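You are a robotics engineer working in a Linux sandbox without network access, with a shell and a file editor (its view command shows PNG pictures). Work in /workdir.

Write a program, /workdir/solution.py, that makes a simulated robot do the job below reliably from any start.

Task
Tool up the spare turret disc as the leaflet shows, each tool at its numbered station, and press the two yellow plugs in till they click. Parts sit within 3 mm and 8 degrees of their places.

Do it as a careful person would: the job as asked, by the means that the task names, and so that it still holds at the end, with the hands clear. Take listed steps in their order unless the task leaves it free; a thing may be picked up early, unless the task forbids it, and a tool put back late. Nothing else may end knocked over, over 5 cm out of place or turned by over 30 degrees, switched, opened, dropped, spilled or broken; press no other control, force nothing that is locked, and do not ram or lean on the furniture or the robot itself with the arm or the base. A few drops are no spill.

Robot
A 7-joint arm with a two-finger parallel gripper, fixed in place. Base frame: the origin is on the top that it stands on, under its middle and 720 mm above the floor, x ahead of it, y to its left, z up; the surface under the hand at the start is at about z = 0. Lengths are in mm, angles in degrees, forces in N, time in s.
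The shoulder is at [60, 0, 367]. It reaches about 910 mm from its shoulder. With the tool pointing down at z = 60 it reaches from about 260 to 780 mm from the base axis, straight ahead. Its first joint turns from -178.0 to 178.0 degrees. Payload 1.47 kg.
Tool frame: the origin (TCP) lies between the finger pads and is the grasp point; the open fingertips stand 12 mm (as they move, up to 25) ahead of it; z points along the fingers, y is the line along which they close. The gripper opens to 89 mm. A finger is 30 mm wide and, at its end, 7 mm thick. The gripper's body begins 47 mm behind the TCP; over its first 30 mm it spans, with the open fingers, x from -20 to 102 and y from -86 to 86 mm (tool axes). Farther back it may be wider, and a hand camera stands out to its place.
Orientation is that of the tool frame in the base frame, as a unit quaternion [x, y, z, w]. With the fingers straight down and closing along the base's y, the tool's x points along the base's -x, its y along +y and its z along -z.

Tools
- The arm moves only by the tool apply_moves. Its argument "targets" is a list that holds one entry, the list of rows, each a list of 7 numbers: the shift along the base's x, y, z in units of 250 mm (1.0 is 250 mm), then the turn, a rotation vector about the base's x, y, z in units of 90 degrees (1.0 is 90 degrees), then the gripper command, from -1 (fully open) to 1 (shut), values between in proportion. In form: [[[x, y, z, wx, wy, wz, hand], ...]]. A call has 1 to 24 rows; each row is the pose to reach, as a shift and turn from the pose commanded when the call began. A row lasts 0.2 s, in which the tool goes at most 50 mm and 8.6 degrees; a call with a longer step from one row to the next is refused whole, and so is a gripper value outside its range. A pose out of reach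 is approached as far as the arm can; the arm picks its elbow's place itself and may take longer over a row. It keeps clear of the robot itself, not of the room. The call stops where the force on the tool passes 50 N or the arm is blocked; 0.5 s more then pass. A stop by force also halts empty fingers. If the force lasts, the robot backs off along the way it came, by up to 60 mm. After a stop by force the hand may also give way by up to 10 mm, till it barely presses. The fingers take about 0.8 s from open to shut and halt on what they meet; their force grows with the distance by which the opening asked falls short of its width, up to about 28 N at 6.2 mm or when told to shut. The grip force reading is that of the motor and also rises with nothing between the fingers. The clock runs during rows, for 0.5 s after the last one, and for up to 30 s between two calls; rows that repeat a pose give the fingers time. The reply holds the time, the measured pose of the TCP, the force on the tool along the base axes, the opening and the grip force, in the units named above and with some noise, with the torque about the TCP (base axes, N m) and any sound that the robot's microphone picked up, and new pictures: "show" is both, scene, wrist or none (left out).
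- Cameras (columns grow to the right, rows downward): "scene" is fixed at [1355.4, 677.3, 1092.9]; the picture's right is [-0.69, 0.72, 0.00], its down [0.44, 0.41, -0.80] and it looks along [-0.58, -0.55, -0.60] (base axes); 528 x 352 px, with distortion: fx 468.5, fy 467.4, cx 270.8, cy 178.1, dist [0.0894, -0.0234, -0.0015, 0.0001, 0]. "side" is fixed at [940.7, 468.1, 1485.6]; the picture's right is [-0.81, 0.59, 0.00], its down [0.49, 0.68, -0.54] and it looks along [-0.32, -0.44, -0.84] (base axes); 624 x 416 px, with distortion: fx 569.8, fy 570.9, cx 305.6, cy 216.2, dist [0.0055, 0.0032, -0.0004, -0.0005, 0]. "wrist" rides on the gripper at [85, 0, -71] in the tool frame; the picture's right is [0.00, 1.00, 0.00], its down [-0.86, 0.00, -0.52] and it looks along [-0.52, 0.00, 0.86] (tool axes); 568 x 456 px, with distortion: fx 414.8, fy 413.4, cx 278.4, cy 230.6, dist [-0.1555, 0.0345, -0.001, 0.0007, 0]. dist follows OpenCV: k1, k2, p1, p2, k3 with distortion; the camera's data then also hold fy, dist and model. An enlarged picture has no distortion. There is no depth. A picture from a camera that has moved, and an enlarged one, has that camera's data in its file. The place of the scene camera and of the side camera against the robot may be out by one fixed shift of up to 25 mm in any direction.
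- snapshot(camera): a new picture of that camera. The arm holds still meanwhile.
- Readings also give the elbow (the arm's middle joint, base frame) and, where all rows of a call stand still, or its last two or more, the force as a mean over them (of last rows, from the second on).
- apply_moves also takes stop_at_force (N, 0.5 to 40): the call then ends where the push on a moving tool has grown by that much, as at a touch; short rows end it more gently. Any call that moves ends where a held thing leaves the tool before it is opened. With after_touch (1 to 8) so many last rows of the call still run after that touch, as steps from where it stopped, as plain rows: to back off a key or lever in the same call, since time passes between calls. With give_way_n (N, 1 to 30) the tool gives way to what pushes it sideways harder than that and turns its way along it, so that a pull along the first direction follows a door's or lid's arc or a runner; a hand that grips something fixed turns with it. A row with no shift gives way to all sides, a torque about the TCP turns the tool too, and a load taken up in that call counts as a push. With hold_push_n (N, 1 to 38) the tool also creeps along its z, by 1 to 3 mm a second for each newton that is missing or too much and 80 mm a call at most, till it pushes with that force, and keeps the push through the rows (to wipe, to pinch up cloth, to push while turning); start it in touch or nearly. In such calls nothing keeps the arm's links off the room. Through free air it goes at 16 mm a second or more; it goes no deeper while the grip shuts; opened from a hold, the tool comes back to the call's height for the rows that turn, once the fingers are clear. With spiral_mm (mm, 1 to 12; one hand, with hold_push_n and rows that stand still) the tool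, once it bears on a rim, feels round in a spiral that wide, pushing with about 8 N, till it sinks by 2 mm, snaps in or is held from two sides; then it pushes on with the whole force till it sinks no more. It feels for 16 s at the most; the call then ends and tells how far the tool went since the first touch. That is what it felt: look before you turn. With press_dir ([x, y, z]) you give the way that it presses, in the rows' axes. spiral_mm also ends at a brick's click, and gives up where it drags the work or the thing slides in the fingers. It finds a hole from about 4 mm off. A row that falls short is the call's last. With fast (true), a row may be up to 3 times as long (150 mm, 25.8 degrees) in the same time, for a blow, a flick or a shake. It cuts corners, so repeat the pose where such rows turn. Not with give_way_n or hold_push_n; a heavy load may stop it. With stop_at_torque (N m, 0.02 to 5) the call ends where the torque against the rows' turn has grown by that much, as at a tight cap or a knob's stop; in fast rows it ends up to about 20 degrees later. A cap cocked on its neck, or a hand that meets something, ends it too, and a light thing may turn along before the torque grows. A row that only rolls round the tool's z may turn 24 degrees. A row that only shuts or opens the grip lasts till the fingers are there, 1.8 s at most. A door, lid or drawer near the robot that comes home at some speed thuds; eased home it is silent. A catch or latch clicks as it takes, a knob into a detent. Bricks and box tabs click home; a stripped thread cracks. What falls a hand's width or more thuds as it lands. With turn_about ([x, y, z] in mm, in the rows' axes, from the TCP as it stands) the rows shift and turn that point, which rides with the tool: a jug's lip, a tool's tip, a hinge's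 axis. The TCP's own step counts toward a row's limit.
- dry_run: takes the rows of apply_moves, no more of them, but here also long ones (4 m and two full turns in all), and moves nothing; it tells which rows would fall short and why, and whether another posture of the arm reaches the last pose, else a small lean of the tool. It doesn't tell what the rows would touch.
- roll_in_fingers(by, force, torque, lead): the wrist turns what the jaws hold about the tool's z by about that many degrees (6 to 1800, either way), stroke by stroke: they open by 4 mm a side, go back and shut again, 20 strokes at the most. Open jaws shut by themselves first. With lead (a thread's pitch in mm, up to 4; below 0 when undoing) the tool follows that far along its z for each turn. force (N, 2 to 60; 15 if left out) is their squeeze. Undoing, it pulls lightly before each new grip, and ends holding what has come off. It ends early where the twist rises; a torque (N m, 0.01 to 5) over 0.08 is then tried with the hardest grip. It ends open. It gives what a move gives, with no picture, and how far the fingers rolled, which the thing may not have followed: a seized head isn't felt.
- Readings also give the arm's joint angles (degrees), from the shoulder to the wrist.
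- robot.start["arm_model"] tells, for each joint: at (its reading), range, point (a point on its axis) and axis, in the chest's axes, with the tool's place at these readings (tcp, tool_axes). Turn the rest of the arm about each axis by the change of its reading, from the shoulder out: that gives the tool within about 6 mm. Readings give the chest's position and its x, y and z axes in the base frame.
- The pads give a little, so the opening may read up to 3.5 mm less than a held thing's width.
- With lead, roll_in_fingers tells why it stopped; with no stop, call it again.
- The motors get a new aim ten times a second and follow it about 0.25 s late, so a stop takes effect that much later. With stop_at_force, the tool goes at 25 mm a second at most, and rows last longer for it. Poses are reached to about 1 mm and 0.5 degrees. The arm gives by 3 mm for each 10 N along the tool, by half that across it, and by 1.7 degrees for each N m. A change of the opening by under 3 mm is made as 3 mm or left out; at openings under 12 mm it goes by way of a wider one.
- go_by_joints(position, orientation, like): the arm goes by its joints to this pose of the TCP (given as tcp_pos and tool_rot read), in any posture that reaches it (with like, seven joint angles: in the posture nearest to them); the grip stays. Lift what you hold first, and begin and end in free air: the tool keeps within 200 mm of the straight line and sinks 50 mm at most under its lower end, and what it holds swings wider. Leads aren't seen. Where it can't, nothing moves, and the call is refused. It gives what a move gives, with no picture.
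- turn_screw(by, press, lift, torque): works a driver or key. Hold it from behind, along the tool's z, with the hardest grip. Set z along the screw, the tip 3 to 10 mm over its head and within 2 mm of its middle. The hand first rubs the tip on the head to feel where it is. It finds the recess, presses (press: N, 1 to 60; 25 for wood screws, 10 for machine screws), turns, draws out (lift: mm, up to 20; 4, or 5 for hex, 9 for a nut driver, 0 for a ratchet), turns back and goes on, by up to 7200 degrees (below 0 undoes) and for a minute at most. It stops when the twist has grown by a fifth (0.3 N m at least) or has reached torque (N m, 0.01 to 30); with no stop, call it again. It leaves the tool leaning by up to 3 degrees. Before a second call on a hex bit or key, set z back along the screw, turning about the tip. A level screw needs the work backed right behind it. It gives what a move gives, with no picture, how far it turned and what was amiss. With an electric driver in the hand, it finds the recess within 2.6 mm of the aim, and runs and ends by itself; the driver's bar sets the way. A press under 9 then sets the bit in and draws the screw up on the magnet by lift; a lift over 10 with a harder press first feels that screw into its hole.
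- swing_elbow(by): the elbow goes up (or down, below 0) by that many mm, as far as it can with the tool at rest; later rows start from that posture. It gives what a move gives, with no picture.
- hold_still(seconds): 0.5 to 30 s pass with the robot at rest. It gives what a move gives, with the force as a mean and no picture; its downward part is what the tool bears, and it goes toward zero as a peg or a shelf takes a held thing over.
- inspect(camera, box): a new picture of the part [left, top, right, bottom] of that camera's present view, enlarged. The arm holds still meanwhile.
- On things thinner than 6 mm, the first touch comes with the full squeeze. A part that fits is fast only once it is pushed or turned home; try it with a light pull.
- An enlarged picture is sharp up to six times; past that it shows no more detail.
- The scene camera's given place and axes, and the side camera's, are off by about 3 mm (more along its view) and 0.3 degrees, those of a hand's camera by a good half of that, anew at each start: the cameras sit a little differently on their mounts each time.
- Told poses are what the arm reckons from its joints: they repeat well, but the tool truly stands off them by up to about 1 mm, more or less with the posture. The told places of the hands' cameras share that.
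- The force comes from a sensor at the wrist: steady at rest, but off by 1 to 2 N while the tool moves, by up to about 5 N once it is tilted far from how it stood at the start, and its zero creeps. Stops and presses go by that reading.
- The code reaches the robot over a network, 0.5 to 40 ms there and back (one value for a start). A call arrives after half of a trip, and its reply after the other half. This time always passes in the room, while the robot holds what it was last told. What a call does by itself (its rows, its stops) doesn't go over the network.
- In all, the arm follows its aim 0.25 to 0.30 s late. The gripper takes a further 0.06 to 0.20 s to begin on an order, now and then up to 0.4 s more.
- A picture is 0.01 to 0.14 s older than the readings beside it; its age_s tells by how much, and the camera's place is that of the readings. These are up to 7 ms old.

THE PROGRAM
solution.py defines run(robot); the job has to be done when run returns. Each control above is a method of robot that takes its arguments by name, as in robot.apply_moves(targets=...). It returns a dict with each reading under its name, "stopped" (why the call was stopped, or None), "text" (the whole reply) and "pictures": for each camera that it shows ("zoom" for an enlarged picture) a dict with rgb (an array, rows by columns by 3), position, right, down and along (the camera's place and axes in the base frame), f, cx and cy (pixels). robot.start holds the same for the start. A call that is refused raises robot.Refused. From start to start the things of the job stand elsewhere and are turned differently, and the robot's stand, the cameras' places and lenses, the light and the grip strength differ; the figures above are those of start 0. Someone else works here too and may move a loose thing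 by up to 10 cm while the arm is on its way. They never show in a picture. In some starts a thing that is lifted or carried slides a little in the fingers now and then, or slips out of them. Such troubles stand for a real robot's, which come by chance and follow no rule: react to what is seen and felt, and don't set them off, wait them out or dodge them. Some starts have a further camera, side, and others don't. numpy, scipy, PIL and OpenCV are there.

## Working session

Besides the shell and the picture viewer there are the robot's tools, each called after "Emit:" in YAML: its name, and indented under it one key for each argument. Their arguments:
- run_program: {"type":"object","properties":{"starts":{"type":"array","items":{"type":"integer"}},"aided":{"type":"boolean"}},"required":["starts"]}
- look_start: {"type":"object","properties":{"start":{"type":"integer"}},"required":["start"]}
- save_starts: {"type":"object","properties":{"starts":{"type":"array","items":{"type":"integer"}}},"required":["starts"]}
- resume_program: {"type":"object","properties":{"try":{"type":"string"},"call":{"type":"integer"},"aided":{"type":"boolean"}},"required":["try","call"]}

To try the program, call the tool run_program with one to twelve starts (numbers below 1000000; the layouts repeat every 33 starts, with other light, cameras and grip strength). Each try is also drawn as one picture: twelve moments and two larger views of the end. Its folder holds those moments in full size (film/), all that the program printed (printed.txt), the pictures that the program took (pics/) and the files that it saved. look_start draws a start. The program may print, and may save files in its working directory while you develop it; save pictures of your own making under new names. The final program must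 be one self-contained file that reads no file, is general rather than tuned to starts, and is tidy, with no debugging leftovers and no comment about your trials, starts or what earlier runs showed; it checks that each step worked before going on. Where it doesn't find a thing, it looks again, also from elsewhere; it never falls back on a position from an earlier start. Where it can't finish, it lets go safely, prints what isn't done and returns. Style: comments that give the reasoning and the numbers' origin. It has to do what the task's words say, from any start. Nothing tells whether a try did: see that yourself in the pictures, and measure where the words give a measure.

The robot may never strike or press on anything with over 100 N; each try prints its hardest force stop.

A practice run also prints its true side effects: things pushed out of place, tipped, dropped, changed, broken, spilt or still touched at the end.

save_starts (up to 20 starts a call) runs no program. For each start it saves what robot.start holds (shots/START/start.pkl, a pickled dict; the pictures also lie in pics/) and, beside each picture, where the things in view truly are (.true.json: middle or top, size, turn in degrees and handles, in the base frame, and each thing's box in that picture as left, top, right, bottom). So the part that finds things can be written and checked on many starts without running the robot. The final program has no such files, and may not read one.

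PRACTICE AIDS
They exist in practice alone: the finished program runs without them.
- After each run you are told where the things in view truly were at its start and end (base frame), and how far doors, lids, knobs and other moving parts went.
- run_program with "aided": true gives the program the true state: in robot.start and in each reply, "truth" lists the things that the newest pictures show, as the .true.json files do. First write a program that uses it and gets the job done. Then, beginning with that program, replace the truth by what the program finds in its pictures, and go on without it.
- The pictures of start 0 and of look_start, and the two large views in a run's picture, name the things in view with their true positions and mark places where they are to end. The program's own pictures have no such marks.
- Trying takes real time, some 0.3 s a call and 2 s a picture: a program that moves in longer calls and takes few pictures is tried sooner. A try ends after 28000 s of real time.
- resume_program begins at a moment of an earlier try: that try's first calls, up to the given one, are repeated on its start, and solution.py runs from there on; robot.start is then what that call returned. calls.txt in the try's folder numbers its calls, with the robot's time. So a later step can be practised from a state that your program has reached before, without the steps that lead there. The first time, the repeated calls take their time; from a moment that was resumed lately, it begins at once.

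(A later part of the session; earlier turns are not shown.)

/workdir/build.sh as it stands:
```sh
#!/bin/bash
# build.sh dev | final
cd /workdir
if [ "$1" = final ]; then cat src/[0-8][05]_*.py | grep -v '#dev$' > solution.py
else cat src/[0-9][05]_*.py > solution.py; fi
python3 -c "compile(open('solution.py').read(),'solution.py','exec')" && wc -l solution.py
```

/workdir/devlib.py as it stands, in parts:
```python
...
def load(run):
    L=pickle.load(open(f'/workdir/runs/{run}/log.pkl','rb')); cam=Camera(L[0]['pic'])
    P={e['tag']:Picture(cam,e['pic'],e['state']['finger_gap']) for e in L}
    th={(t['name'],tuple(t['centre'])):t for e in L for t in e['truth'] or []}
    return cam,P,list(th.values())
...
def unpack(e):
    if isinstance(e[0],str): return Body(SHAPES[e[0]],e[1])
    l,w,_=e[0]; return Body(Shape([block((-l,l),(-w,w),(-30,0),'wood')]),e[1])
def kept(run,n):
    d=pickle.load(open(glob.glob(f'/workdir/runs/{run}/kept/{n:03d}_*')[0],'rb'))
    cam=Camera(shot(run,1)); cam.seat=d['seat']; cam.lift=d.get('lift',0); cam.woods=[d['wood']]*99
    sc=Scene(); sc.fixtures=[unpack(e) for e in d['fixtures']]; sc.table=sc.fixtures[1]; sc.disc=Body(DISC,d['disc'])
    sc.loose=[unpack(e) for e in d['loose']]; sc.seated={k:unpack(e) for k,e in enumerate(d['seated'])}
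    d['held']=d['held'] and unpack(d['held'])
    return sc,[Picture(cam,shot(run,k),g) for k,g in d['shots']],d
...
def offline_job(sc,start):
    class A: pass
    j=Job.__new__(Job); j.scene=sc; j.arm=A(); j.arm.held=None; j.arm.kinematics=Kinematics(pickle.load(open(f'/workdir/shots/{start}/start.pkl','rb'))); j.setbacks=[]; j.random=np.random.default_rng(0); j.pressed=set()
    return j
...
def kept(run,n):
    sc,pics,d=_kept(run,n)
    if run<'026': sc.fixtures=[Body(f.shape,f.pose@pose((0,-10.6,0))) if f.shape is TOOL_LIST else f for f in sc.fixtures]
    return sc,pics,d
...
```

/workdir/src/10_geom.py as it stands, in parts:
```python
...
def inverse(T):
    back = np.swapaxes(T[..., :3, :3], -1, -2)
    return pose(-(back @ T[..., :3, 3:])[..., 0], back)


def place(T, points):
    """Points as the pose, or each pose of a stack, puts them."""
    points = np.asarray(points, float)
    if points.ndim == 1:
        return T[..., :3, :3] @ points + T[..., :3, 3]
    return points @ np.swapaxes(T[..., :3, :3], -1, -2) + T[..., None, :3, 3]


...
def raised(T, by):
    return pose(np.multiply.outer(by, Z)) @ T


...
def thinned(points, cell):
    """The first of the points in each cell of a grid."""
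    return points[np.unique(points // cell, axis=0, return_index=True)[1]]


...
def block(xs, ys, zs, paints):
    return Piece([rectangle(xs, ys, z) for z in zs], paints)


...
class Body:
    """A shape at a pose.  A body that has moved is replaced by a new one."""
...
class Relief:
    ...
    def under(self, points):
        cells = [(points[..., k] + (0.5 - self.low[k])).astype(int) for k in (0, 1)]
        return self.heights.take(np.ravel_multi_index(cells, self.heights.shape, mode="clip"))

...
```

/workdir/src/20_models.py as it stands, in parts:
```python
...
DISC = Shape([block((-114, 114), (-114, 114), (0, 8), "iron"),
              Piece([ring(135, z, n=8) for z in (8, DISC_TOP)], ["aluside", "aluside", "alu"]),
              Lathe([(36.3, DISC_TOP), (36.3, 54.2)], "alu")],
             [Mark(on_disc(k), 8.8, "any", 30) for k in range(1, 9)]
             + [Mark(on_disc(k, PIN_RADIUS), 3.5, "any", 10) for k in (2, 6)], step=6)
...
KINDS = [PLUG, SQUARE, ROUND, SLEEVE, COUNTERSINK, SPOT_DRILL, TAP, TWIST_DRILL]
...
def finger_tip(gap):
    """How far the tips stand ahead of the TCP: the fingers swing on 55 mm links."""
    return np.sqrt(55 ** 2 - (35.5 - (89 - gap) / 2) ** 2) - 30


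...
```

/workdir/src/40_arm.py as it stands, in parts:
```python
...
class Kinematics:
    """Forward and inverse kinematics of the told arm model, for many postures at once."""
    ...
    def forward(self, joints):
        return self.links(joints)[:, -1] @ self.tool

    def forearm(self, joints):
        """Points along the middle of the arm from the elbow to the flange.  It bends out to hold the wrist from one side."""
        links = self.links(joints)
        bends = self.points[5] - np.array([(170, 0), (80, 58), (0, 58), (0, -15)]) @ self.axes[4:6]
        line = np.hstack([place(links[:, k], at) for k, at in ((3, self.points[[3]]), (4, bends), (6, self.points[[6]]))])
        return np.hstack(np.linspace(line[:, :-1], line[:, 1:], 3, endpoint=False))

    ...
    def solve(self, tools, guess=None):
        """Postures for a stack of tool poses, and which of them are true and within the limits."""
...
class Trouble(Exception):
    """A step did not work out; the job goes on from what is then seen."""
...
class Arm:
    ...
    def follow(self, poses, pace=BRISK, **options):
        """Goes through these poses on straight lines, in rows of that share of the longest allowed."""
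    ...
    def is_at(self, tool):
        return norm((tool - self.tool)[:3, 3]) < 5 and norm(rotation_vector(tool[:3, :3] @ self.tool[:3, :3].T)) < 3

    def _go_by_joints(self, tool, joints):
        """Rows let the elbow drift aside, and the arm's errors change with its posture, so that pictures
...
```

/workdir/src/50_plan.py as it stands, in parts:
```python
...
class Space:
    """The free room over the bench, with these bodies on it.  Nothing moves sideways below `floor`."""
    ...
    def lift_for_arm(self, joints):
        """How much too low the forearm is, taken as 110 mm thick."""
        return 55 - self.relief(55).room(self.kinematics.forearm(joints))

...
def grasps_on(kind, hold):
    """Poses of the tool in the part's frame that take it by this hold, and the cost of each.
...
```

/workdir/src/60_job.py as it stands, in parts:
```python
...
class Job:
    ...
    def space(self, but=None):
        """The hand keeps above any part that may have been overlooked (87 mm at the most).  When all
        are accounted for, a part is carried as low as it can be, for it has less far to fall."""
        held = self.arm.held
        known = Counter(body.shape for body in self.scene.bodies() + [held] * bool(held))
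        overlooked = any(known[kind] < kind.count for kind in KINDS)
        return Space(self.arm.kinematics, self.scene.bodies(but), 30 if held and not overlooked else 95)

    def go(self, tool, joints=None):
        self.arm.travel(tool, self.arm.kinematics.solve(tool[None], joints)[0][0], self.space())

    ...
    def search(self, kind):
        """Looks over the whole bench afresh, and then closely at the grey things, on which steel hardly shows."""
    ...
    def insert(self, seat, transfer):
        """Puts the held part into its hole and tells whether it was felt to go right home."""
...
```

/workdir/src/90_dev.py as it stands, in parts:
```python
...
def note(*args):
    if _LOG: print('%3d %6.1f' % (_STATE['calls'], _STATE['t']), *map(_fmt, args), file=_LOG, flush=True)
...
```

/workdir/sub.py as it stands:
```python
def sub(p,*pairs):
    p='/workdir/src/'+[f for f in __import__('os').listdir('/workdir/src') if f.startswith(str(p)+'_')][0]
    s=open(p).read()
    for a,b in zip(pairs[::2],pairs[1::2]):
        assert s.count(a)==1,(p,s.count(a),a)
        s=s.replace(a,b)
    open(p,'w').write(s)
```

```bash
cd /workdir && awk '$1>=270 && $1<=280' runs/042_start59/moves.txt | cut -c1-330; awk '$1>=452 && $1<=466' runs/042_start99/moves.txt | cut -c1-300; awk '$1>=450 && $1<=470' runs/042_start99/log.txt | cut -c1-260
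```

```text
271  440.4 joints [-5 16 0 126 0 37 62] [-4 16 -1 126 1 38 62] [-0.4 -1.0 -0.1] 
273  447.6 16 [-25.9 29.7 -38.0] [-20.8 -54.5 85.7]  -> [511.7, -10.8, 126.0] [-0.9, -0.2, -0.3] 58.0 [-42 39 17 152 -42 -51 -18]
274  448.6 2 [-0.1 -0.3 -15.4] [0.1 0.1 0.4]  -> [511.4, -10.0, 109.8] [-0.7, -0.7, -0.2] 58.0 [-42 43 16 150 -42 -52 -20]
276  449.8 1 [1.1 -3.7 -14.2] [-0.0 -0.0 0.1] {'stop_at_force': 7} -> [512.9, -14.4, 96.8] [-0.8, -0.3, -0.1] 58.0 [-42 46 16 148 -42 -53 -21]
277  452.8 2 [-0.4 0.7 -66.2] [-0.0 -0.0 0.1] {'stop_at_force': 7} -> [513.1, -14.4, 45.0] [-0.7, -0.4, -0.3] 58.0 [-39 57 13 142 -41 -56 -27] the forearm leant on something, up to 52 N hardest press of base, trunk or arm so far: 50 N stops so far: 1 stopped in row 2: the arm was blocked (forearm on something outside); the comma
278  454.3 5 [0.0 0.0 50.0] [0.0 0.0 0.0]  -> [512.6, -13.9, 94.5] [-0.7, -0.5, 0.0] 58.0 [-41 46 15 148 -42 -53 -22] the forearm leant on something, up to 5 N hardest press of base, trunk or arm so far: 50 N stops so far: 1
279  455.3 2 [0.0 0.0 28.5] [0.0 0.0 0.0]  -> [512.9, -14.7, 123.0] [-0.5, -0.2, 0.0] 88.8 [-43 40 16 150 -44 -50 -18] hardest press of base, trunk or arm so far: 50 N stops so far: 1
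280  457.9 10 [62.7 -326.7 2.7] [-0.3 -7.7 -62.4]  -> [575.8, -341.4, 125.3] [-1.1, -0.3, -0.5] 88.8 [-39 50 8 125 7 -55 -8] hardest press of base, trunk or arm so far: 50 N stops so far: 1
453  698.7 joints [-106 6 2 150 27 32 48] [-97 6 -7 150 29 32 47] [-0.4 -0.3 0.0] 
455  701.6 1 [0.0 0.0 0.0] [0.0 0.0 0.0]  -> [6.4, -341.6, 121.9] [-0.6, -0.3, 0.5] 30.0 [-97 6 -7 150 29 32 46]
456  703.2 joints [-78 -12 0 165 -0 27 3] [-77 -12 -2 165 -1 27 3] [0.1 0.5 -0.4] 
458  704.4 1 [-0.8 -0.8 -14.6] [0.2 -0.1 -0.3] {'stop_at_force': 7} -> [118.3, -285.0, 134.1] [-0.5, -0.2, 0.4] 30.0 [-77 -8 -2 165 -1 24 4]
459  707.5 2 [0.4 0.1 -65.3] [-0.3 -0.2 0.5] {'stop_at_force': 7} -> [118.1, -286.2, 79.1] [-0.8, -0.5, 1.4] 30.0 [-76 7 -2 164 3 9 0] stopped in row 2: the force on the tool changed by as much as was asked; the commanded pose now lies on the row's line, as far along as the tool got
460  709.1 5 [0.0 0.0 50.0] [0.0 0.0 0.0]  -> [117.8, -285.2, 128.8] [-0.4, -0.3, 0.2] 30.0 [-75 -7 -4 165 -1 22 3]
461  710.3 3 [0.0 0.0 47.1] [0.0 0.0 0.0]  -> [118.6, -285.0, 176.3] [-0.6, -0.3, 0.2] 88.4 [-75 -18 -4 164 -2 34 4]
462  712.0 5 [-38.5 -86.0 -41.4] [0.1 0.1 -4.6]  -> [80.0, -371.6, 134.8] [-0.7, -0.1, 0.3] 88.4 [-78 5 -9 149 2 26 -3]
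464  713.7 joints [-106 8 3 146 23 35 42] [-103 9 -0 146 24 35 42] [-1.1 -0.6 -0.1] 
466  718.5 12 [52.1 7.2 7.1] [-31.5 -9.6 80.0]  -> [63.1, -344.9, 128.5] [-0.1, -0.7, 0.6] 16.6 [-106 5 6 150 42 36 -56]
450  692.0 kept 83 search pics [131, 132, 133, 134, 135, 136, 137, 138, 139, 140, 141, 142]
450  692.0 rough thread tap 0.02 0.09
450  692.0 ==== thread tap at station 7
454  698.7 kept 84 close pics [143, 144]
454  698.7 rough thread tap 0.02 0.10
454  698.7     close thread tap [  76 -336    6] e[1.2 0.9 -1.1] T90/90 dy0 (1782.69 0.85 0.67)
454  698.7 direct inf
454  698.7 by way of the table inf inf
454  698.7 by way of the table inf inf
454  698.7 by way of the table inf inf
454  698.7 direct inf
454  698.7 by way of the table 0.73 2.73
454  698.7 grasp 12 [0.0 0.0 63.7] lean 0.00 0.00 gap 30.00 30.00 short 0.00 [-78 9 -0 164 -0 6 3] [-3 26 -0 134 -0 20 -3]
457  703.2 kept 85 hover pics [145]
457  703.2 hover [-0.7 -0.3 0.0] 0.64 0.64 575.93 twist [119.0, -286.0, 66.0] y180 T0
459  707.5 TROUBLE the hand met something on its way down to the twist drill
460  709.1 ==== thread tap at station 7
465  713.7 kept 86 close pics [146, 147]
465  713.7 rough thread tap 0.02 0.10
465  713.7     close thread tap [  76 -336    6] e[0.4 0.7 0.2] T90/90 dy0 (1957.18 0.93 0.65)
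465  713.7 direct inf
465  713.7 by way of the table 6.42 10.98
465  713.7 by way of the table 6.42 10.98
465  713.7 by way of the table 6.39 10.95
465  713.7 grasp 12 [-25.6 0.0 72.2] lean 29.82 30.00 gap 17.00 30.00 short 0.00 [-110 27 16 146 75 23 -159] [-70 40 -30 128 -40 17 125]
469  722.5 kept 87 hover pics [148]
469  722.5 hover [0.5 -0.3 0.0] 0.64 0.95 1127.78 thread[76.0, -336.0, 6.0] y-100 T90
```

```bash
cd /workdir && cat src/20_models.py; grep -n "class Relief" -A45 src/*.py
```

```text
# -------------------------------------------------- what the things look like

# Each finish as mean and spread of its colour against the table's wood (see Picture.colours):
# first as it looks when lit from above, then in shade or on a side that mirrors the table.
FINISHES = {
    "wood": [((0.0, 0.0, 0.0), (0.13, 0.02, 0.03)), ((-0.35, 0.01, -0.02), (0.22, 0.045, 0.045))],
    "alu": [((0.42, -0.19, -0.3), (0.13, 0.04, 0.025))],
    "aluside": [((-0.3, -0.13, -0.2), (0.2, 0.07, 0.06))],
    "paper": [((0.28, -0.14, -0.23), (0.15, 0.02, 0.02)), ((-0.3, -0.16, -0.24), (0.45, 0.06, 0.06))],
    "orange": [((0.0, 0.31, 0.2), (0.11, 0.08, 0.08)), ((-0.7, 0.42, 0.35), (0.28, 0.1, 0.13))],
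    "slate": [((-0.14, -0.25, -0.34), (0.12, 0.025, 0.02))],
    "iron": [((-0.45, -0.33, -0.36), (0.18, 0.04, 0.03)), ((0.2, -0.2, -0.31), (0.25, 0.04, 0.03))],
    "hole": [((-1.1, 0.1, 0.0), (0.28, 0.35, 0.35))],
    "black": [((-0.65, -0.21, -0.31), (0.32, 0.035, 0.03)), ((-1.05, -0.05, -0.14), (0.16, 0.09, 0.07))],
    "steel": [((0.0, -0.21, -0.3), (0.3, 0.04, 0.03)), ((-0.4, -0.09, -0.14), (0.17, 0.055, 0.05)),
              ((-0.3, -0.05, -0.06), (0.12, 0.04, 0.05))],
    "brass": [((0.08, -0.01, 0.45), (0.2, 0.06, 0.15)), ((-0.62, 0.11, 0.58), (0.22, 0.09, 0.17))],
    "yellow": [((0.1, -0.06, 0.55), (0.13, 0.06, 0.17)), ((-0.3, 0.05, 1.0), (0.25, 0.07, 0.3))],
    "any": [],
}
PAINT = {name: k for k, name in enumerate(FINISHES)}

# All sizes below were measured with the hand's camera and by touch.

DISC_TOP = 50.0
STATION_RADIUS, PIN_RADIUS, NUMBER_RADIUS = 90.0, 107.0, 53.0


def on_disc(station, radius=STATION_RADIUS):
    """Stations count anticlockwise from the disc's x axis."""
    return turn(Z, 45 * (station - 1)) @ (radius, 0, DISC_TOP)


DISC = Shape([block((-114, 114), (-114, 114), (0, 8), "iron"),
              Piece([ring(135, z, n=8) for z in (8, DISC_TOP)], ["aluside", "aluside", "alu"]),
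              Lathe([(36.3, DISC_TOP), (36.3, 54.2)], "alu")],
             [Mark(on_disc(k), 8.8, "any", 30) for k in range(1, 9)]
             + [Mark(on_disc(k, PIN_RADIUS), 3.5, "any", 10) for k in (2, 6)], step=6)
HOLDER_RACK = Shape([block((-128, 128), (-75.5, 75.5), (0, 36), "orange")],
                    [Mark((x, y, 36), 9, "hole", 30) for x in (-99, -33, 33, 99) for y in (-40, 40)]
                    + [Mark((x, 57 * np.sign(x), 36), 3.5, "any", 10) for x in (-99, -33, 33, 99)], step=6)
TOOL_RACK = Shape([block((-108, 108), (-62, 62), (0, 32), ["any", "any", "slate"])],
                  [Mark((x, y, 32), r, "hole", 26.5) for x in (-84, -28, 28, 84) for y, r in ((-36, 6.8), (36, 10.8))],
                  step=6)


def sign_board(half_width, foot, back, top, depth, toe):
    """A printed board that faces along y and leans back, with the room that its stand takes."""
    xs = (-half_width, half_width)
    return Shape([Piece([rectangle(xs, (-3, 0), foot), rectangle(xs, (-back - 3, -back), top)], "paper"),
                  Piece([rectangle(xs, (-depth, -4), 0), rectangle(xs, (-back - 5, -back - 4), top - 2)], "any"),
                  block(xs, (-depth, toe), (0, min(foot, 6)), "any")], step=8)


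LEAFLET = sign_board(210, 1, 152, 265, 193, 0)
TOOL_LIST = sign_board(125, 26, 107, 230, 118, 20)

# The plate that the arm stands on, the arm's foot and the mast behind it, in the base frame.
MOUNT = Shape([block((-148, 139), (-134, 221), (0, 102), "any"), Lathe([(66, 100), (66, 400)], "any", (60, 0)),
               Lathe([(50, 100), (50, 400)], "any", (-100, 170))])


@dataclass(eq=False)
class Hold:
    """Two opposite sides that the pads can take, with points half-way between the places that they touch."""
    axis: np.ndarray
    width: float
    points: np.ndarray


def round_hold(radius, low, high):
    return Hold(Y, 2 * radius, grid([0], [0], np.arange(low + 0.5, high)))


def end_hold(length, radius):
    return Hold(Z, length, ring(radius, length / 2))


class Kind(Shape):
    """A kind of loose part.  Its origin is at its foot and z runs along its axis.

    `rests` are the directions that point up when it lies or leans, as (tilt from z, heading).
    `twins` are the turns that leave its bulk as it was: end for end or, for a block, those of a cube.
    """

    def __init__(self, name, paint, pieces, marks=(), *, holds, rests, count=1, turned=True):
        super().__init__(pieces, marks)
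        self.name, self.paint, self.holds, self.count, self.turned = name, paint, holds, count, turned
        self.rests = [swing(turn(Z, toward) @ turn(Y, tilt) @ Z, Z) for tilt, toward in [(0, 0), *rests]]
        self.length = self.corners[:, 2].max()
        points, _, paints, _ = self.skin
        self.heart = points[paints == PAINT[paint]].mean(0)
        turns = turn(X, [180]) if turned else Rotation.create_group("O").as_matrix()
        self.twins = pose(self.heart, turns[turns.trace(axis1=1, axis2=2) < 2.9]) @ pose(-self.heart)

    def oddness(self, poses):
        """The share of its evidence that a pose forfeits: most parts stand upright, and few are between rests."""
        off = angle_between(poses[:, None, 2, :3], np.array(self.rests)[:, 2]) if not self.turned else abs(
            angle_between(poses[:, None, 2, :3], Z) - angle_between(np.array(self.rests)[:, 2], Z))
        return 0.06 * (off[:, 0] > 20) + np.minimum(off.min(1), 10) / 200


def drill(name, paint, length, point):
    return Kind(name, paint, [Lathe([(5, 0), (6, 1), (6, length - point), (0.3, length)], paint)],
                holds=[round_hold(6, 1, length - point)], rests=[(90, 0)])


SHANK = Lathe([(6.5, 0), (8, 1.5), (8, 30)], "steel")
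PLUG = Kind("plug", "yellow",
            [Lathe([(7, 0), (8, 1), (8, 14)], "yellow"), Lathe([(16, 14), (16, 18)], "yellow"),
             Lathe([(9, 18), (9, 33), (8, 34)], "yellow")],
            holds=[round_hold(9, 18, 33), round_hold(16, 14, 18), round_hold(8, 1, 14), end_hold(34, 6)],
            rests=[(60, 0), (115, 0), (180, 0)], count=2)
SQUARE = Kind("square holder", "black",
              [SHANK, block((-19, 23), (-18, 18), (30, 64), "black"), Lathe([(3, 22), (3, 30)], "steel", (17, 0)),
               block((23, 45.5), (-5.8, 5.8), (50, 62), "steel"),
               prism([(36, 0), (43.5, -4.5), (51, 0), (43.5, 4.5)], 62, 65, "brass")],
              [Mark((x, 0, 64), 4.2, "steel") for x in (-8.5, 10.5)],
              holds=[Hold(Y, 36, grid(range(-18, 23, 4), [0], range(31, 64, 4))),
                     Hold(X, 42, grid([2], range(-16, 17, 4), range(31, 64, 4))), end_hold(64, 5)],
              rests=[(90, 0), (90, 90), (90, -90), (54, 180), (55, 153), (55, -153), (180, 0)],
              count=2, turned=False)
ROUND = Kind("round holder", "black",
             [SHANK, Lathe([(20, 30), (20, 62.5), (18.5, 64)], ["black", "black", "steel", "black"])],
             [Mark((0, 0, 64), 11.8, "steel"), Mark((0, 0, 64), 10.3, "black", 28)],
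             holds=[round_hold(20, 30, 62), round_hold(8, 2, 30), end_hold(64, 5)],
             rests=[(40, 0), (90, 0), (180, 0)], count=4)
SLEEVE = Kind("sleeve", "brass",
              [Lathe([(9, 0), (10, 1), (10, 26)], "brass"), Lathe([(14, 26), (14, 37), (13, 38)], "brass")],
              [Mark((0, 0, 38), 6.6, "hole", 40)],
              holds=[round_hold(14, 26, 37), round_hold(10, 1, 26), end_hold(38, 8)],
              rests=[(81, 0), (180, 0)], count=4)
COUNTERSINK = Kind("countersink", "steel",
                   [Lathe([(5, 0), (6, 1), (6, 64)], "steel"),
                    Lathe([(6, 64), (12.5, 67), (12.5, 73), (0.3, 87)], "steel")],
                   holds=[round_hold(12.5, 67, 73), round_hold(6, 1, 64)], rests=[(84, 0)])
SPOT_DRILL = drill("spot drill", "steel", 79, 6)
TAP = Kind("thread tap", "black",
           [Lathe([(5, 0), (6, 1), (6, 65)], "black"), Lathe([(4.8, 65), (4.8, 76)], "black"),
            Lathe([(6, 76), (6, 98), (4.5, 102)], "black")],
           holds=[round_hold(6, 1, 98)], rests=[(90, 0)])
TWIST_DRILL = drill("twist drill", "brass", 121, 4)
KINDS = [PLUG, SQUARE, ROUND, SLEEVE, COUNTERSINK, SPOT_DRILL, TAP, TWIST_DRILL]


@lru_cache
def hand_shape(gap):
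    """The gripper at this opening, in the tool frame, up to the wrist; all but the fingers 3 mm too large."""
    tip = finger_tip(gap)
    inner, closed = gap / 2, 89 - gap
    knuckle_y, knuckle_z = 86 - 0.35 * closed, -68 + 0.38 * closed
    pieces = [block((-28, 28), (-54, 54), (-75, -44), "any"), block((-40, 40), (-54, 54), (-155, -72), "any"),
              Piece([ring(47, z, n=8) for z in (-290, -155)], "any"), block((-59, -32), (-25, 25), (-121, -77), "any"),
              block((72, 111), (-16, 16), (-102, -62), "any"), block((35, 88), (-16, 16), (-128, -82), "any")]
    for side in (1, -1):
        def span(a, b):
            return sorted((side * a, side * b))
        pieces += [block((-15, 15), span(inner, inner + 7), (tip - 38, tip), "any"),
                   block((-11, 11), span(inner + 7, inner + 14.5), (tip - 50, tip - 8), "any"),
                   Piece([rectangle((-14, 14), span(20, knuckle_y), knuckle_z - 8),
                          rectangle((-14, 14), span(inner + 3, inner + 20), tip - 38)], "any")]
    return Shape(pieces)


def finger_tip(gap):
    """How far the tips stand ahead of the TCP: the fingers swing on 55 mm links."""
    return np.sqrt(55 ** 2 - (35.5 - (89 - gap) / 2) ** 2) - 30


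def open_pads():
    """The pads of the open hand, in the tool frame; all is masked but the two edges that stand against the bench."""
    pieces = []
    for side in (1, -1):
        pieces += [block((-14.6, 15), sorted((side * 44.5, side * 46)), (-25, 10.85), "black"),
                   block((-14.59, 15), sorted((side * 45, side * 52)), (-34, 10.84), "any"),
                   block((10, 17), sorted((side * 43, side * 52)), (-34, 13), "any"),
                   block((-17, 17), sorted((side * 43, side * 52)), (-34, -19), "any")]
    return Shape(pieces, step=1.5)
src/10_geom.py:331:class Relief:
src/10_geom.py-332-    """The height of some bodies over the table.
src/10_geom.py-333-
src/10_geom.py-334-    Near things the hand only ever moves straight up and down, so whatever is above it is clear all the way.
src/10_geom.py-335-    """
src/10_geom.py-336-
src/10_geom.py-337-    def __init__(self, bodies, margin=0):
src/10_geom.py-338-        patches = [body.patch(margin) for body in bodies if body.shape.corners[:, 2].max() > 0]  # all but the table
src/10_geom.py-339-        bounds = np.array([end for patch, low in patches for end in (low, low + patch.shape)] or [(0, 0)])
src/10_geom.py-340-        self.low = bounds.min(0) - 1  # a rim of bare table stands for all that lies outside
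src/10_geom.py-341-        self.heights = np.zeros(bounds.max(0) + 1 - self.low, np.float32)
src/10_geom.py-342-        for patch, low in patches:
src/10_geom.py-343-            there = self.heights[tuple(map(slice, low - self.low, low - self.low + patch.shape))]
src/10_geom.py-344-            np.maximum(there, patch, out=there)
src/10_geom.py-345-
src/10_geom.py-346-    def under(self, points):
src/10_geom.py-347-        cells = [(points[..., k] + (0.5 - self.low[k])).astype(int) for k in (0, 1)]
src/10_geom.py-348-        return self.heights.take(np.ravel_multi_index(cells, self.heights.shape, mode="clip"))
src/10_geom.py-349-
src/10_geom.py-350-    def room(self, points):
src/10_geom.py-351-        """How far a cloud of points, or each of a stack, can sink before it touches."""
src/10_geom.py-352-        return (points[..., 2] - self.under(points)).min(-1)
```

```bash
cd /workdir && sed -n 225,330p src/10_geom.py; grep -h "grasp 12" runs/04[0-2]*/log.txt | awk '{print $5,$6,$7,$9}' | sort | uniq -c | sort -k4 -n | head -60
```

```text
    def __init__(self, pieces, marks=(), step=2.5):
        self.pieces, self.marks, self.step = pieces, marks, step
        self.corners = np.vstack([p.corners for p in pieces])
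        self.middle = (self.corners.min(0) + self.corners.max(0)) / 2
        self.radius = norm(self.corners - self.middle).max()

    def distance(self, points):
        return np.min([p.distance(points) for p in self.pieces], axis=0)

    def hidden(self, points, ways):
        """Which points the shape itself hides from someone looking back along `ways`."""
        crossings = (piece.crossings(points, ways, inset=0.25) for piece in self.pieces)
        return np.any([entries.max(0, initial=1.2) < far for entries, far in crossings], axis=0)

    def marked(self, points, paints):
        for mark in self.marks:
            paints = np.where(mark.covers(points), PAINT[mark.paint], paints)
        return paints

    def surface(self, count, paints):
        """Evenly strewn points of the outside: places, normals, paints, and the area that each stands for."""
        fans = [(corners[0], b, c, normal, np.full(3, PAINT[paint])) for piece in self.pieces
                for corners, normal, paint in piece.faces if paint in paints for b, c in zip(corners[1:], corners[2:])]
        a, b, c, normals, paints = np.array(fans).transpose(1, 0, 2)
        areas = np.cumsum(norm(np.cross(b - a, c - a))) / 2
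        along = (np.arange(count) + 0.5) / count * areas[-1]
        k = np.searchsorted(areas, along)
        out = np.sqrt((areas[k] - along) / np.diff(areas, prepend=0)[k])[:, None]
        across = (np.arange(count) * 0.618034 % 1)[:, None]
        points = a[k] + out * ((b - a)[k] + across * (c - b)[k])
        keep = self.distance(points + 0.3 * normals[k]) > 0
        paints = self.marked(points, paints[k, 0].astype(int))
        return points[keep], normals[k][keep], paints[keep], areas[-1] / count

    @cached_property
    def skin(self):
        """The surface points, and for each of DIRECTIONS the area that they show to it unhidden."""
        points, normals, paints, area = self.surface(520, set(PAINT) - {"any"})
        return points, normals, paints, area * ~np.array([self.hidden(points, way) for way in DIRECTIONS])

    @cached_property
    def shell(self):
        """Points along the edges and over the faces, too close for a drill to pass, for telling what it would touch."""
        edges = [np.linspace(a, b, int(norm(b - a) / 4) + 2) for piece in self.pieces for a, b, *_ in piece.edges()]
        points = thinned(np.vstack([self.corners, *edges, thinned(self.surface(9000, PAINT)[0], 8)]), 3)
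        return points[self.distance(points) > -0.5]

    @cached_property
    def edge_rows(self):
        edges = [edge for piece in self.pieces if piece.faces[1][2] != "any" for edge in piece.edges()]
        for mark in self.marks:
            rim = ring(mark.radius * Lathe.bulge, mark.at[2], mark.at)
            edges += [(a, b, Z, Z) for a, b in zip(rim, np.roll(rim, -1, axis=0))]
        rows = []
        for a, b, one, other in edges:
            length = norm(b - a)
            count = int(length / self.step + 0.71) or 1
            # Facets of a round face meet at 15 degrees; they show as an edge only in outline.
            crease = not 1e-3 < angle_between(one, other) < 20
            rows += [[*(a + (b - a) * (k + 0.5) / count), *((b - a) / length), *one, *other, crease, length / count]
                     for k in range(count)]
        return np.array(rows)

    def seen_edges(self, eye):
        """Points, directions and lengths of the edges that show from `eye`, in the shape's frame."""
        rows = self.edge_rows
        ways = unit(eye - rows[:, :3])
        one, other = (ways * rows[:, 6:9]).sum(1), (ways * rows[:, 9:12]).sum(1)
        shows = (one * other < 0) | ((rows[:, 12] > 0) & (np.maximum(one, other) > 0))
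        rows, ways = rows[shows], ways[shows]
        rows = rows[~self.hidden(rows[:, :3], ways)]
        return rows[:, :3], rows[:, 3:6], rows[:, 13]


@dataclass(eq=False)
class Body:
    """A shape at a pose.  A body that has moved is replaced by a new one."""
    shape: Shape
    pose: np.ndarray
    agreement: float = 1.0  # how well the pictures bore it out
    patches: dict = field(default_factory=dict)

    @property
    def middle(self):
        return place(self.pose, self.shape.middle)

    def patch(self, margin):
        """Its height on a 1 mm grid, widened by `margin` (narrowed if below 0), and that grid's first cell."""
        if 0 not in self.patches:
            corners = place(self.pose, self.shape.corners)[:, :2]
            low, high = np.floor(corners.min(0)).astype(int), np.ceil(corners.max(0)).astype(int) + 1
            cells, sky = np.mgrid[low[0]:high[0], low[1]:high[1]], 1000.0
            starts, down = place(inverse(self.pose), np.dstack([*cells, np.full(high - low, sky)])), -self.pose[2, :3]
            fall = np.concatenate([np.min([piece.cast(some, down)[0] for piece in self.shape.pieces], axis=0)
                                   for some in in_lots(starts.reshape(-1, 3), 4000)]).reshape(high - low).clip(max=sky)
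            heights = sky - fall
            for mark in self.shape.marks:
                heights[mark.covers(starts + fall[..., None] * down)] -= mark.depth
            self.patches[0] = heights.astype(np.float32), low
        if margin not in self.patches:
            (heights, low), pad = self.patches[0], abs(margin)
            brush = cv2.getStructuringElement(cv2.MORPH_ELLIPSE, (2 * pad + 1,) * 2)
            self.patches[margin] = (cv2.dilate if margin > 0 else cv2.erode)(np.pad(heights, pad), brush), low - pad
        return self.patches[margin]


      1 [-0.0 0.0 61.9] 0.00
      1 [2.0 -0.0 61.9] 0.00
      2 [-0.0 -0.0 61.9] 0.00
      2 [0.0 -0.0 61.9] 0.00
      4 [0.0 0.0 61.9] 0.00
      1 [25.6 0.0 62.0] 30.70
      1 [0.0 0.0 63.7] 0.00
      1 [2.4 0.0 65.8] 15.00
      1 [-3.3 0.0 66.4] 7.50
      4 [1.3 -0.0 66.4] 7.50
      4 [1.3 0.0 66.4] 7.50
      1 [2.4 0.0 67.7] 15.00
      1 [1.3 -0.0 68.3] 7.50
      3 [1.3 0.0 68.3] 7.50
      2 [0.0 -0.0 68.6] 0.00
      4 [2.0 0.0 68.6] 0.00
      9 [0.0 0.0 68.6] 0.00
      1 [-25.6 0.0 72.2] 29.82
      9 [-0.7 -0.0 77.0] 7.50
     10 [-0.7 0.0 77.0] 7.50
```

```bash
cd /workdir && cat > t62.py <<'E'
from devlib import *
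sc,pics,d=kept('042_start59',46)
j=offline_job(sc,59) if os.path.exists('shots/59/start.pkl') else offline_job(sc,0)
sp=j.space()
for name,q in (('planned',[-60,68,32,144,-30,-47,-53]),('actual',[-39,57,13,142,-41,-56,-27]),('hover',[-42,46,16,148,-42,-53,-21])):
    q=np.array([q],float); print(name, sp.lift_for_arm(q), j.arm.kinematics.forward(q)[0,:3,3].round())
    F=j.arm.kinematics.forearm(q)[0]; print(np.c_[F, sp.relief(55).under(F), sp.relief(30).under(F)].round())
E
ls shots | tr '\n' ' '; python3 t62.py
```

```text
0 1 10 11 12 13 14 15 16 17 18 19 2 20 21 22 23 24 25 26 27 28 29 3 30 31 32 33 34 35 36 37 38 39 4 5 6 7 8 9 planned [35.70345721] [512.  -8.  28.]
[[ 228. -236.  435.  124.   50.]
 [ 286. -162.  271.   85.   84.]
 [ 275. -148.  166.   85.   85.]
 [ 275.  -97.  104.   85.   50.]
 [ 287.  -42.  151.   38.   38.]
 [ 247. -211.  381.   84.   50.]
 [ 283. -158.  236.   85.   85.]
 [ 275. -131.  145.   85.   85.]
 [ 279.  -78.  120.   50.    0.]
 [ 326.  -48.  140.   38.   38.]
 [ 267. -187.  326.   85.   84.]
 [ 279. -153.  201.   85.   85.]
 [ 275. -114.  125.   85.   85.]
 [ 283.  -60.  135.   50.   38.]
 [ 366.  -54.  129.   50.    0.]]
actual [19.65991202] [513. -14.  43.]
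[[ 280. -163.  484.   85.   85.]
 [ 315. -143.  299.   85.   84.]
 [ 309. -168.  195.   85.   84.]
 [ 295. -143.  120.   85.   84.]
 [ 284.  -75.  146.   50.    0.]
 [ 292. -157.  422.   85.   84.]
 [ 313. -152.  264.   85.   84.]
 [ 304. -160.  170.   85.   84.]
 [ 291. -120.  129.   85.   84.]
 [ 325.  -72.  142.   83.    0.]
 [ 303. -150.  360.   85.   84.]
 [ 311. -160.  230.   85.   84.]
 [ 300. -151.  145.   85.   84.]
 [ 287.  -98.  137.   85.   50.]
 [ 366.  -70.  139.   84.    0.]]
hover [-32.93044036] [516. -15.  99.]
[[ 252. -154.  534.   85.   85.]
 [ 303. -141.  352.   85.   84.]
 [ 307. -170.  249.   85.   84.]
 [ 299. -148.  173.   85.   84.]
 [ 284.  -80.  194.   50.    0.]
 [ 269. -150.  474.   85.   85.]
 [ 304. -151.  318.   85.   84.]
 [ 304. -163.  224.   85.   84.]
 [ 294. -125.  180.   85.   84.]
 [ 325.  -76.  192.   84.    0.]
 [ 286. -146.  413.   85.   85.]
 [ 305. -161.  284.   85.   84.]
 [ 302. -155.  198.   85.   84.]
 [ 289. -103.  187.   85.   50.]
 [ 367.  -71.  190.   84.    0.]]
```

```bash
cd /workdir && cat > t63.py <<'E'
# forearm room with the real and the planned postures at the bottom of each descent
from devlib import *
import re
K=Kinematics(pickle.load(open('shots/0/start.pkl','rb')))
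out=[]
for r in sorted(sum((glob.glob('runs/'+g) for g in sys.argv[1:]),[])):
    try: L=open(r+'/log.txt').read().split('\n'); M=open(r+'/moves.txt').read().split('\n')
    except: continue
    s=int(r.split('start')[1])%33
    K=Kinematics(pickle.load(open(f'shots/{s}/start.pkl','rb')))
    J={}
    for m in M:
        q=re.findall(r'\[(-?\d+(?: -?\d+){6})\]',m)
        if q: J[int(m.split()[0])]=np.array(q[-1].split(),float)
    last=None
    for l in L:
        w=l.split()
        if len(w)<3: continue
        if w[2]=='kept': last=int(w[3])
        if w[2]=='grasp': P=[np.array(q.split(),float) for q in re.findall(r'\[(-?\d+(?: -?\d+){6})\]',l)]; lean=[float(a) for a in re.search(r'lean (\S+) (\S+)',l).groups()]
        k=0 if w[2]=='gap' else 1 if w[2]=='left' and w[3]!='after' else None
        if k is None or int(w[0]) not in J or lean[k]<20: continue
        try: d=pickle.load(open(glob.glob(f'{r}/kept/{last:03d}_*')[0],'rb'))
        except: continue
        B=[unpack(e) for e in d['fixtures']]+[Body(DISC,d['disc'])]+[unpack(e) for e in d['loose']]+[unpack(e) for e in d['seated']]
        F=K.forearm(np.array([J[int(w[0])],P[k]]))
        if F[...,2].min()>250: continue
        sp=Space(K,B,0); a,b=sp.lift_for_arm(np.array([J[int(w[0])],P[k]]))
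        out.append((a,b)); 
        if max(a,b)>-25: print(r,w[0],k,lean[k],'real %.0f planned %.0f'%(a,b),J[int(w[0])],P[k],flush=True)
out=np.array(out); print(len(out),np.percentile(out[:,0]-out[:,1],[0,5,50,80,95,99,100]).round())
E
ls runs | cut -c1-3 | uniq -c | tail -22 | tr '\n' ' '; ls runs/03[0-6]*/kept -d | wc -l; time python3 t63.py '03[0-9]*' '04*'
```

```text
      1 021       1 022      10 023      10 024      11 025       1 026      11 027       2 028       4 029       8 030       1 031       2 032       2 033      10 034      11 035      11 036      11 037      11 038      11 039       6 040       6 041       8 042 44
runs/030_start54 506 0 21.06 real -41 planned -15 [-42.  38. -29. 134. -27.   6.  99.] [-37.  39. -31. 135. -13.   4.  87.]
runs/032_start55 429 0 52.5 real -11 planned 34 [-60.  75.  45. 138. -15. -36. -71.] [-50.  68.  34. 136. -30. -40. -49.]
runs/034_start62 155 0 36.99 real -19 planned -15 [-155.   47.   14.  152.    2.  -54.  -16.] [-142.   46.    1.  152.   -4.  -54.   -4.]
runs/034_start62 239 0 52.5 real 4 planned -4 [-11.  77. -26.  84.  26. -22.  19.] [-10.  77. -28.  84.  25. -21.  22.]
runs/034_start69 218 0 29.7 real -1 planned -2 [-109.   41.   13.  146.    5.  -36.  -16.] [-100.   40.    3.  146.   -4.  -36.   -4.]
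runs/034_start69 277 0 44.84 real 139 planned -124 [110.  80.  56. 129. -53.  27. -71.] [ 158.   41.   23.  127.   63.   34. -152.]
runs/035_start75 169 0 52.5 real 0 planned -5 [ 53.  71. -33. 107.  27. -28.  32.] [ 52.  70. -31. 106.  31. -28.  28.]
runs/035_start75 255 0 38.53 real -8 planned -9 [ 53.  49.   9. 152.  16. -60.  -1.] [ 66.  48.  -4. 152.  11. -58.  11.]
runs/035_start80 230 0 37.74 real -59 planned -22 [ 82.  54. -33. 154.  -2. -54.  44.] [ 55.  47.  -5. 153.  14. -56.  14.]
runs/035_start81 187 1 67.5 real -19 planned -24 [-13.  50. -24. 108.  63.  94.  13.] [-46.  48.  13. 110.  43.  76.  25.]
runs/035_start81 554 0 31.95 real -5 planned -4 [-57.  42.   2. 154.  -6. -48.  -6.] [-57.  42.   2. 154.  -6. -47.  -6.]
runs/036_start89 143 0 52.77 real -3 planned 0 [ 31.  85. -33.  64. -10. -14.  49.] [ 30.  85. -25.  63.  15. -14.  21.]
runs/040_start128 198 0 52.5 real 38 planned 20 [-52.  74.  19.  87.  -2. -29. -22.] [-45.  72.   7.  86. -12. -30.  -3.]
runs/041_start92 259 0 52.5 real 37 planned -13 [-36.  62.  18. 142. -41. -53. -34.] [-60.  73.  40. 147. -23. -41. -68.]
runs/041_start95 209 0 52.5 real -16 planned -5 [ -8.  78. -33.  86.  17. -21.  33.] [-10.  77. -28.  84.  24. -21.  22.]
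runs/042_start135 286 0 37.25 real -15 planned -16 [-132.   46.  -10.  150.   22.  -47.   22.] [-131.   46.  -11.  150.   22.  -47.   23.]
runs/042_start59 317 0 52.5 real 24 planned 30 [-69.  71.  39. 146. -24. -42. -64.] [-64.  69.  35. 145. -27. -44. -58.]
368 [-71. -26.  -0.   4.  16.  35. 262.]
real	4m9.217s
user	4m16.783s
sys	0m0.934s
```

```bash
cd /workdir && cp -r src src_bak_042 && cat > /tmp/e.py <<'E'
import sys; sys.path.insert(0,'/workdir')
from sub import sub
sub(40,'''        """Points along the middle of the arm from the elbow to the flange.  It bends out to hold the wrist from one side."""
        links = self.links(joints)
        bends = self.points[5] - np.array([(170, 0), (80, 58), (0, 58), (0, -15)]) @ self.axes[4:6]
        line = np.hstack([place(links[:, k], at) for k, at in ((3, self.points[[3]]), (4, bends), (6, self.points[[6]]))])
''','''        """Points along the arm's middle from the elbow to the flange.  It bends out to hold the wrist from one side."""
        links, (elbow, _, wrist, flange) = self.links(joints), self.points[3:, None]
        bends = wrist - np.array([(170, 0), (80, 58), (0, 58), (0, -15)]) @ self.axes[4:6]
        line = np.hstack([place(links[:, k], points) for k, points in ((3, elbow), (4, bends), (6, flange))])
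''','''    def travel(self, tool, joints, space):
        """Goes to a pose the way that the joints would, lifted as far as it takes to pass over everything.

        The arm cuts corners, so rising, crossing and sinking are calls of their own.
        """
        postures''','''    def _way_to(self, tool, joints, space):
        """The poses that the tool passes when the joints go evenly, and how much too low each of them is."""
        postures''','''        need = cv2.dilate(np.max(needs, axis=0, initial=0), np.ones((5, 1))).ravel()
        way = raised(way, np.minimum(np.maximum.accumulate(need), np.maximum.accumulate(need[::-1])[::-1]))
        if way[0, 2, 3] > self.tool[2, 3] + 3:
            self.follow(way[0])
        if self.held or need.max() >= 10 or not self._go_by_joints(tool, joints):
            self.follow(way[1:])
        if not (self.is_at(way[-1]) or self.is_at(tool)):
''','''        return way, cv2.dilate(np.max(needs, axis=0, initial=0), np.ones((5, 1))).ravel()

    def travel(self, tool, joints, space):
        """Goes to a pose the way that the joints would, lifted as far as it takes to pass over everything.

        The empty hand goes by the joints where it can, if need be between two higher poses; a part is carried in rows.
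        The arm cuts corners, so rising, crossing and sinking are calls of their own.
        """
        goal, (way, need) = tool, self._way_to(tool, joints, space)
        if not self.held and need.max() >= 10:
            ends = raised(way[[0, -1]], need.max())
            postures, reached = self.kinematics.solve(ends, np.array([self.joints, joints]))
            if reached.all():
                self.follow(ends[0])
                goal, joints = ends[1], postures[1]
                way, need = self._way_to(goal, joints, space)
            note("higher", (ends[1] - tool)[2, 3], reached, need.max()) #dev
        way = raised(way, np.minimum(np.maximum.accumulate(need), np.maximum.accumulate(need[::-1])[::-1]))
        if way[0, 2, 3] > self.tool[2, 3] + 3:
            self.follow(way[0])
        if self.held or need.max() >= 10 or not self._go_by_joints(goal, joints):
            self.follow(way[1:])
        if not (self.is_at(way[-1]) or self.is_at(goal)):
''')
sub(50,'''    proud = thinned(outside[abs(outside[:, 1]) > hold.width / 2 + 0.6] * [1, 0, 1], 2)
''','''    proud = thinned(outside[abs(outside[:, 1]) > hold.width / 2 + 0.6] * [1, 0, 1], 2)
    outline = thinned(place(inverse(frame), kind.corners) * [1, 0, 1], 1)
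''','''        on_pad, beside = ((points - tips[:, None]) @ R for points in (contacts, proud))
''','''        on_pad, beside, whole = ((points - tips[:, None]) @ R for points in (contacts, proud, outline))
''','''        share = touching[good]''','''        good &= ~((abs(whole[..., 0]) < 28) & (whole[..., 2] + finger_tip(hold.width) < PALM)).any(1)
        share = touching[good]''')
sub(20,'''@lru_cache
def hand_shape''','''PALM = -44  # where the gripper's body begins along the tool's z, with 3 mm to spare


@lru_cache
def hand_shape''','''(-75, -44), "any"), block((-40''','''(-75, PALM), "any"), block((-40''')
sub(60,'''        self.go(raised(reach.tool, 80), reach.joints)
        # A last look''','''        self.go(raised(reach.tool, 80), reach.joints)
        # The arm may have come in another posture than planned.  The forearm is modelled 15 mm too thick.
        if self.space().lift_for_arm(arm.joints[None]) + 80 > 15:
            raise Trouble(f"the forearm is in the way of taking the {name}")
        note("forearm", self.space().lift_for_arm(arm.joints[None])[0] + 80, arm.joints - reach.joints) #dev
        # A last look''')
E
python3 /tmp/e.py && ./build.sh dev && awk 'length>120 && !/#dev$/' src/[1-6]*.py; cat > t64.py <<'E'
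from devlib import *
t=time.time()
for k in KINDS:
    for h in k.holds:
        p,c=grasps_on(k,h); print(k.name,h.width,len(p),c.min().round(2))
print(time.time()-t)
E
python3 t64.py > v/g1.txt; SRC=src_bak_042 python3 t64.py > v/g0.txt; paste v/g0.txt v/g1.txt
```

```text
2345 solution.py
plug 18 690 1.36	plug 18 690 1.36
plug 32 5454 1.63	plug 32 5454 1.63
plug 16 482 1.41	plug 16 482 1.41
plug 34 16112 0.53	plug 34 16112 0.53
square holder 36 21768 0.33	square holder 36 19658 0.33
square holder 42 5402 0.45	square holder 42 5342 0.45
square holder 64 13058 0.69	square holder 64 13026 0.69
round holder 40 8064 0.47	round holder 40 7682 0.47
round holder 16 2013 0.79	round holder 16 2013 0.79
round holder 64 15752 0.62	round holder 64 15752 0.62
sleeve 28 6382 1.13	sleeve 28 6382 1.13
sleeve 20 1997 0.73	sleeve 20 1997 0.73
sleeve 38 16728 0.42	sleeve 38 16728 0.42
countersink 25.0 5734 1.93	countersink 25.0 4783 1.93
countersink 12 5100 0.41	countersink 12 4947 0.41
spot drill 12 9354 0.36	spot drill 12 8446 0.36
thread tap 12 9744 0.37	thread tap 12 8311 0.37
twist drill 12 9968 0.37	twist drill 12 8501 0.37
0.6317269802093506	0.9948570728302002
```

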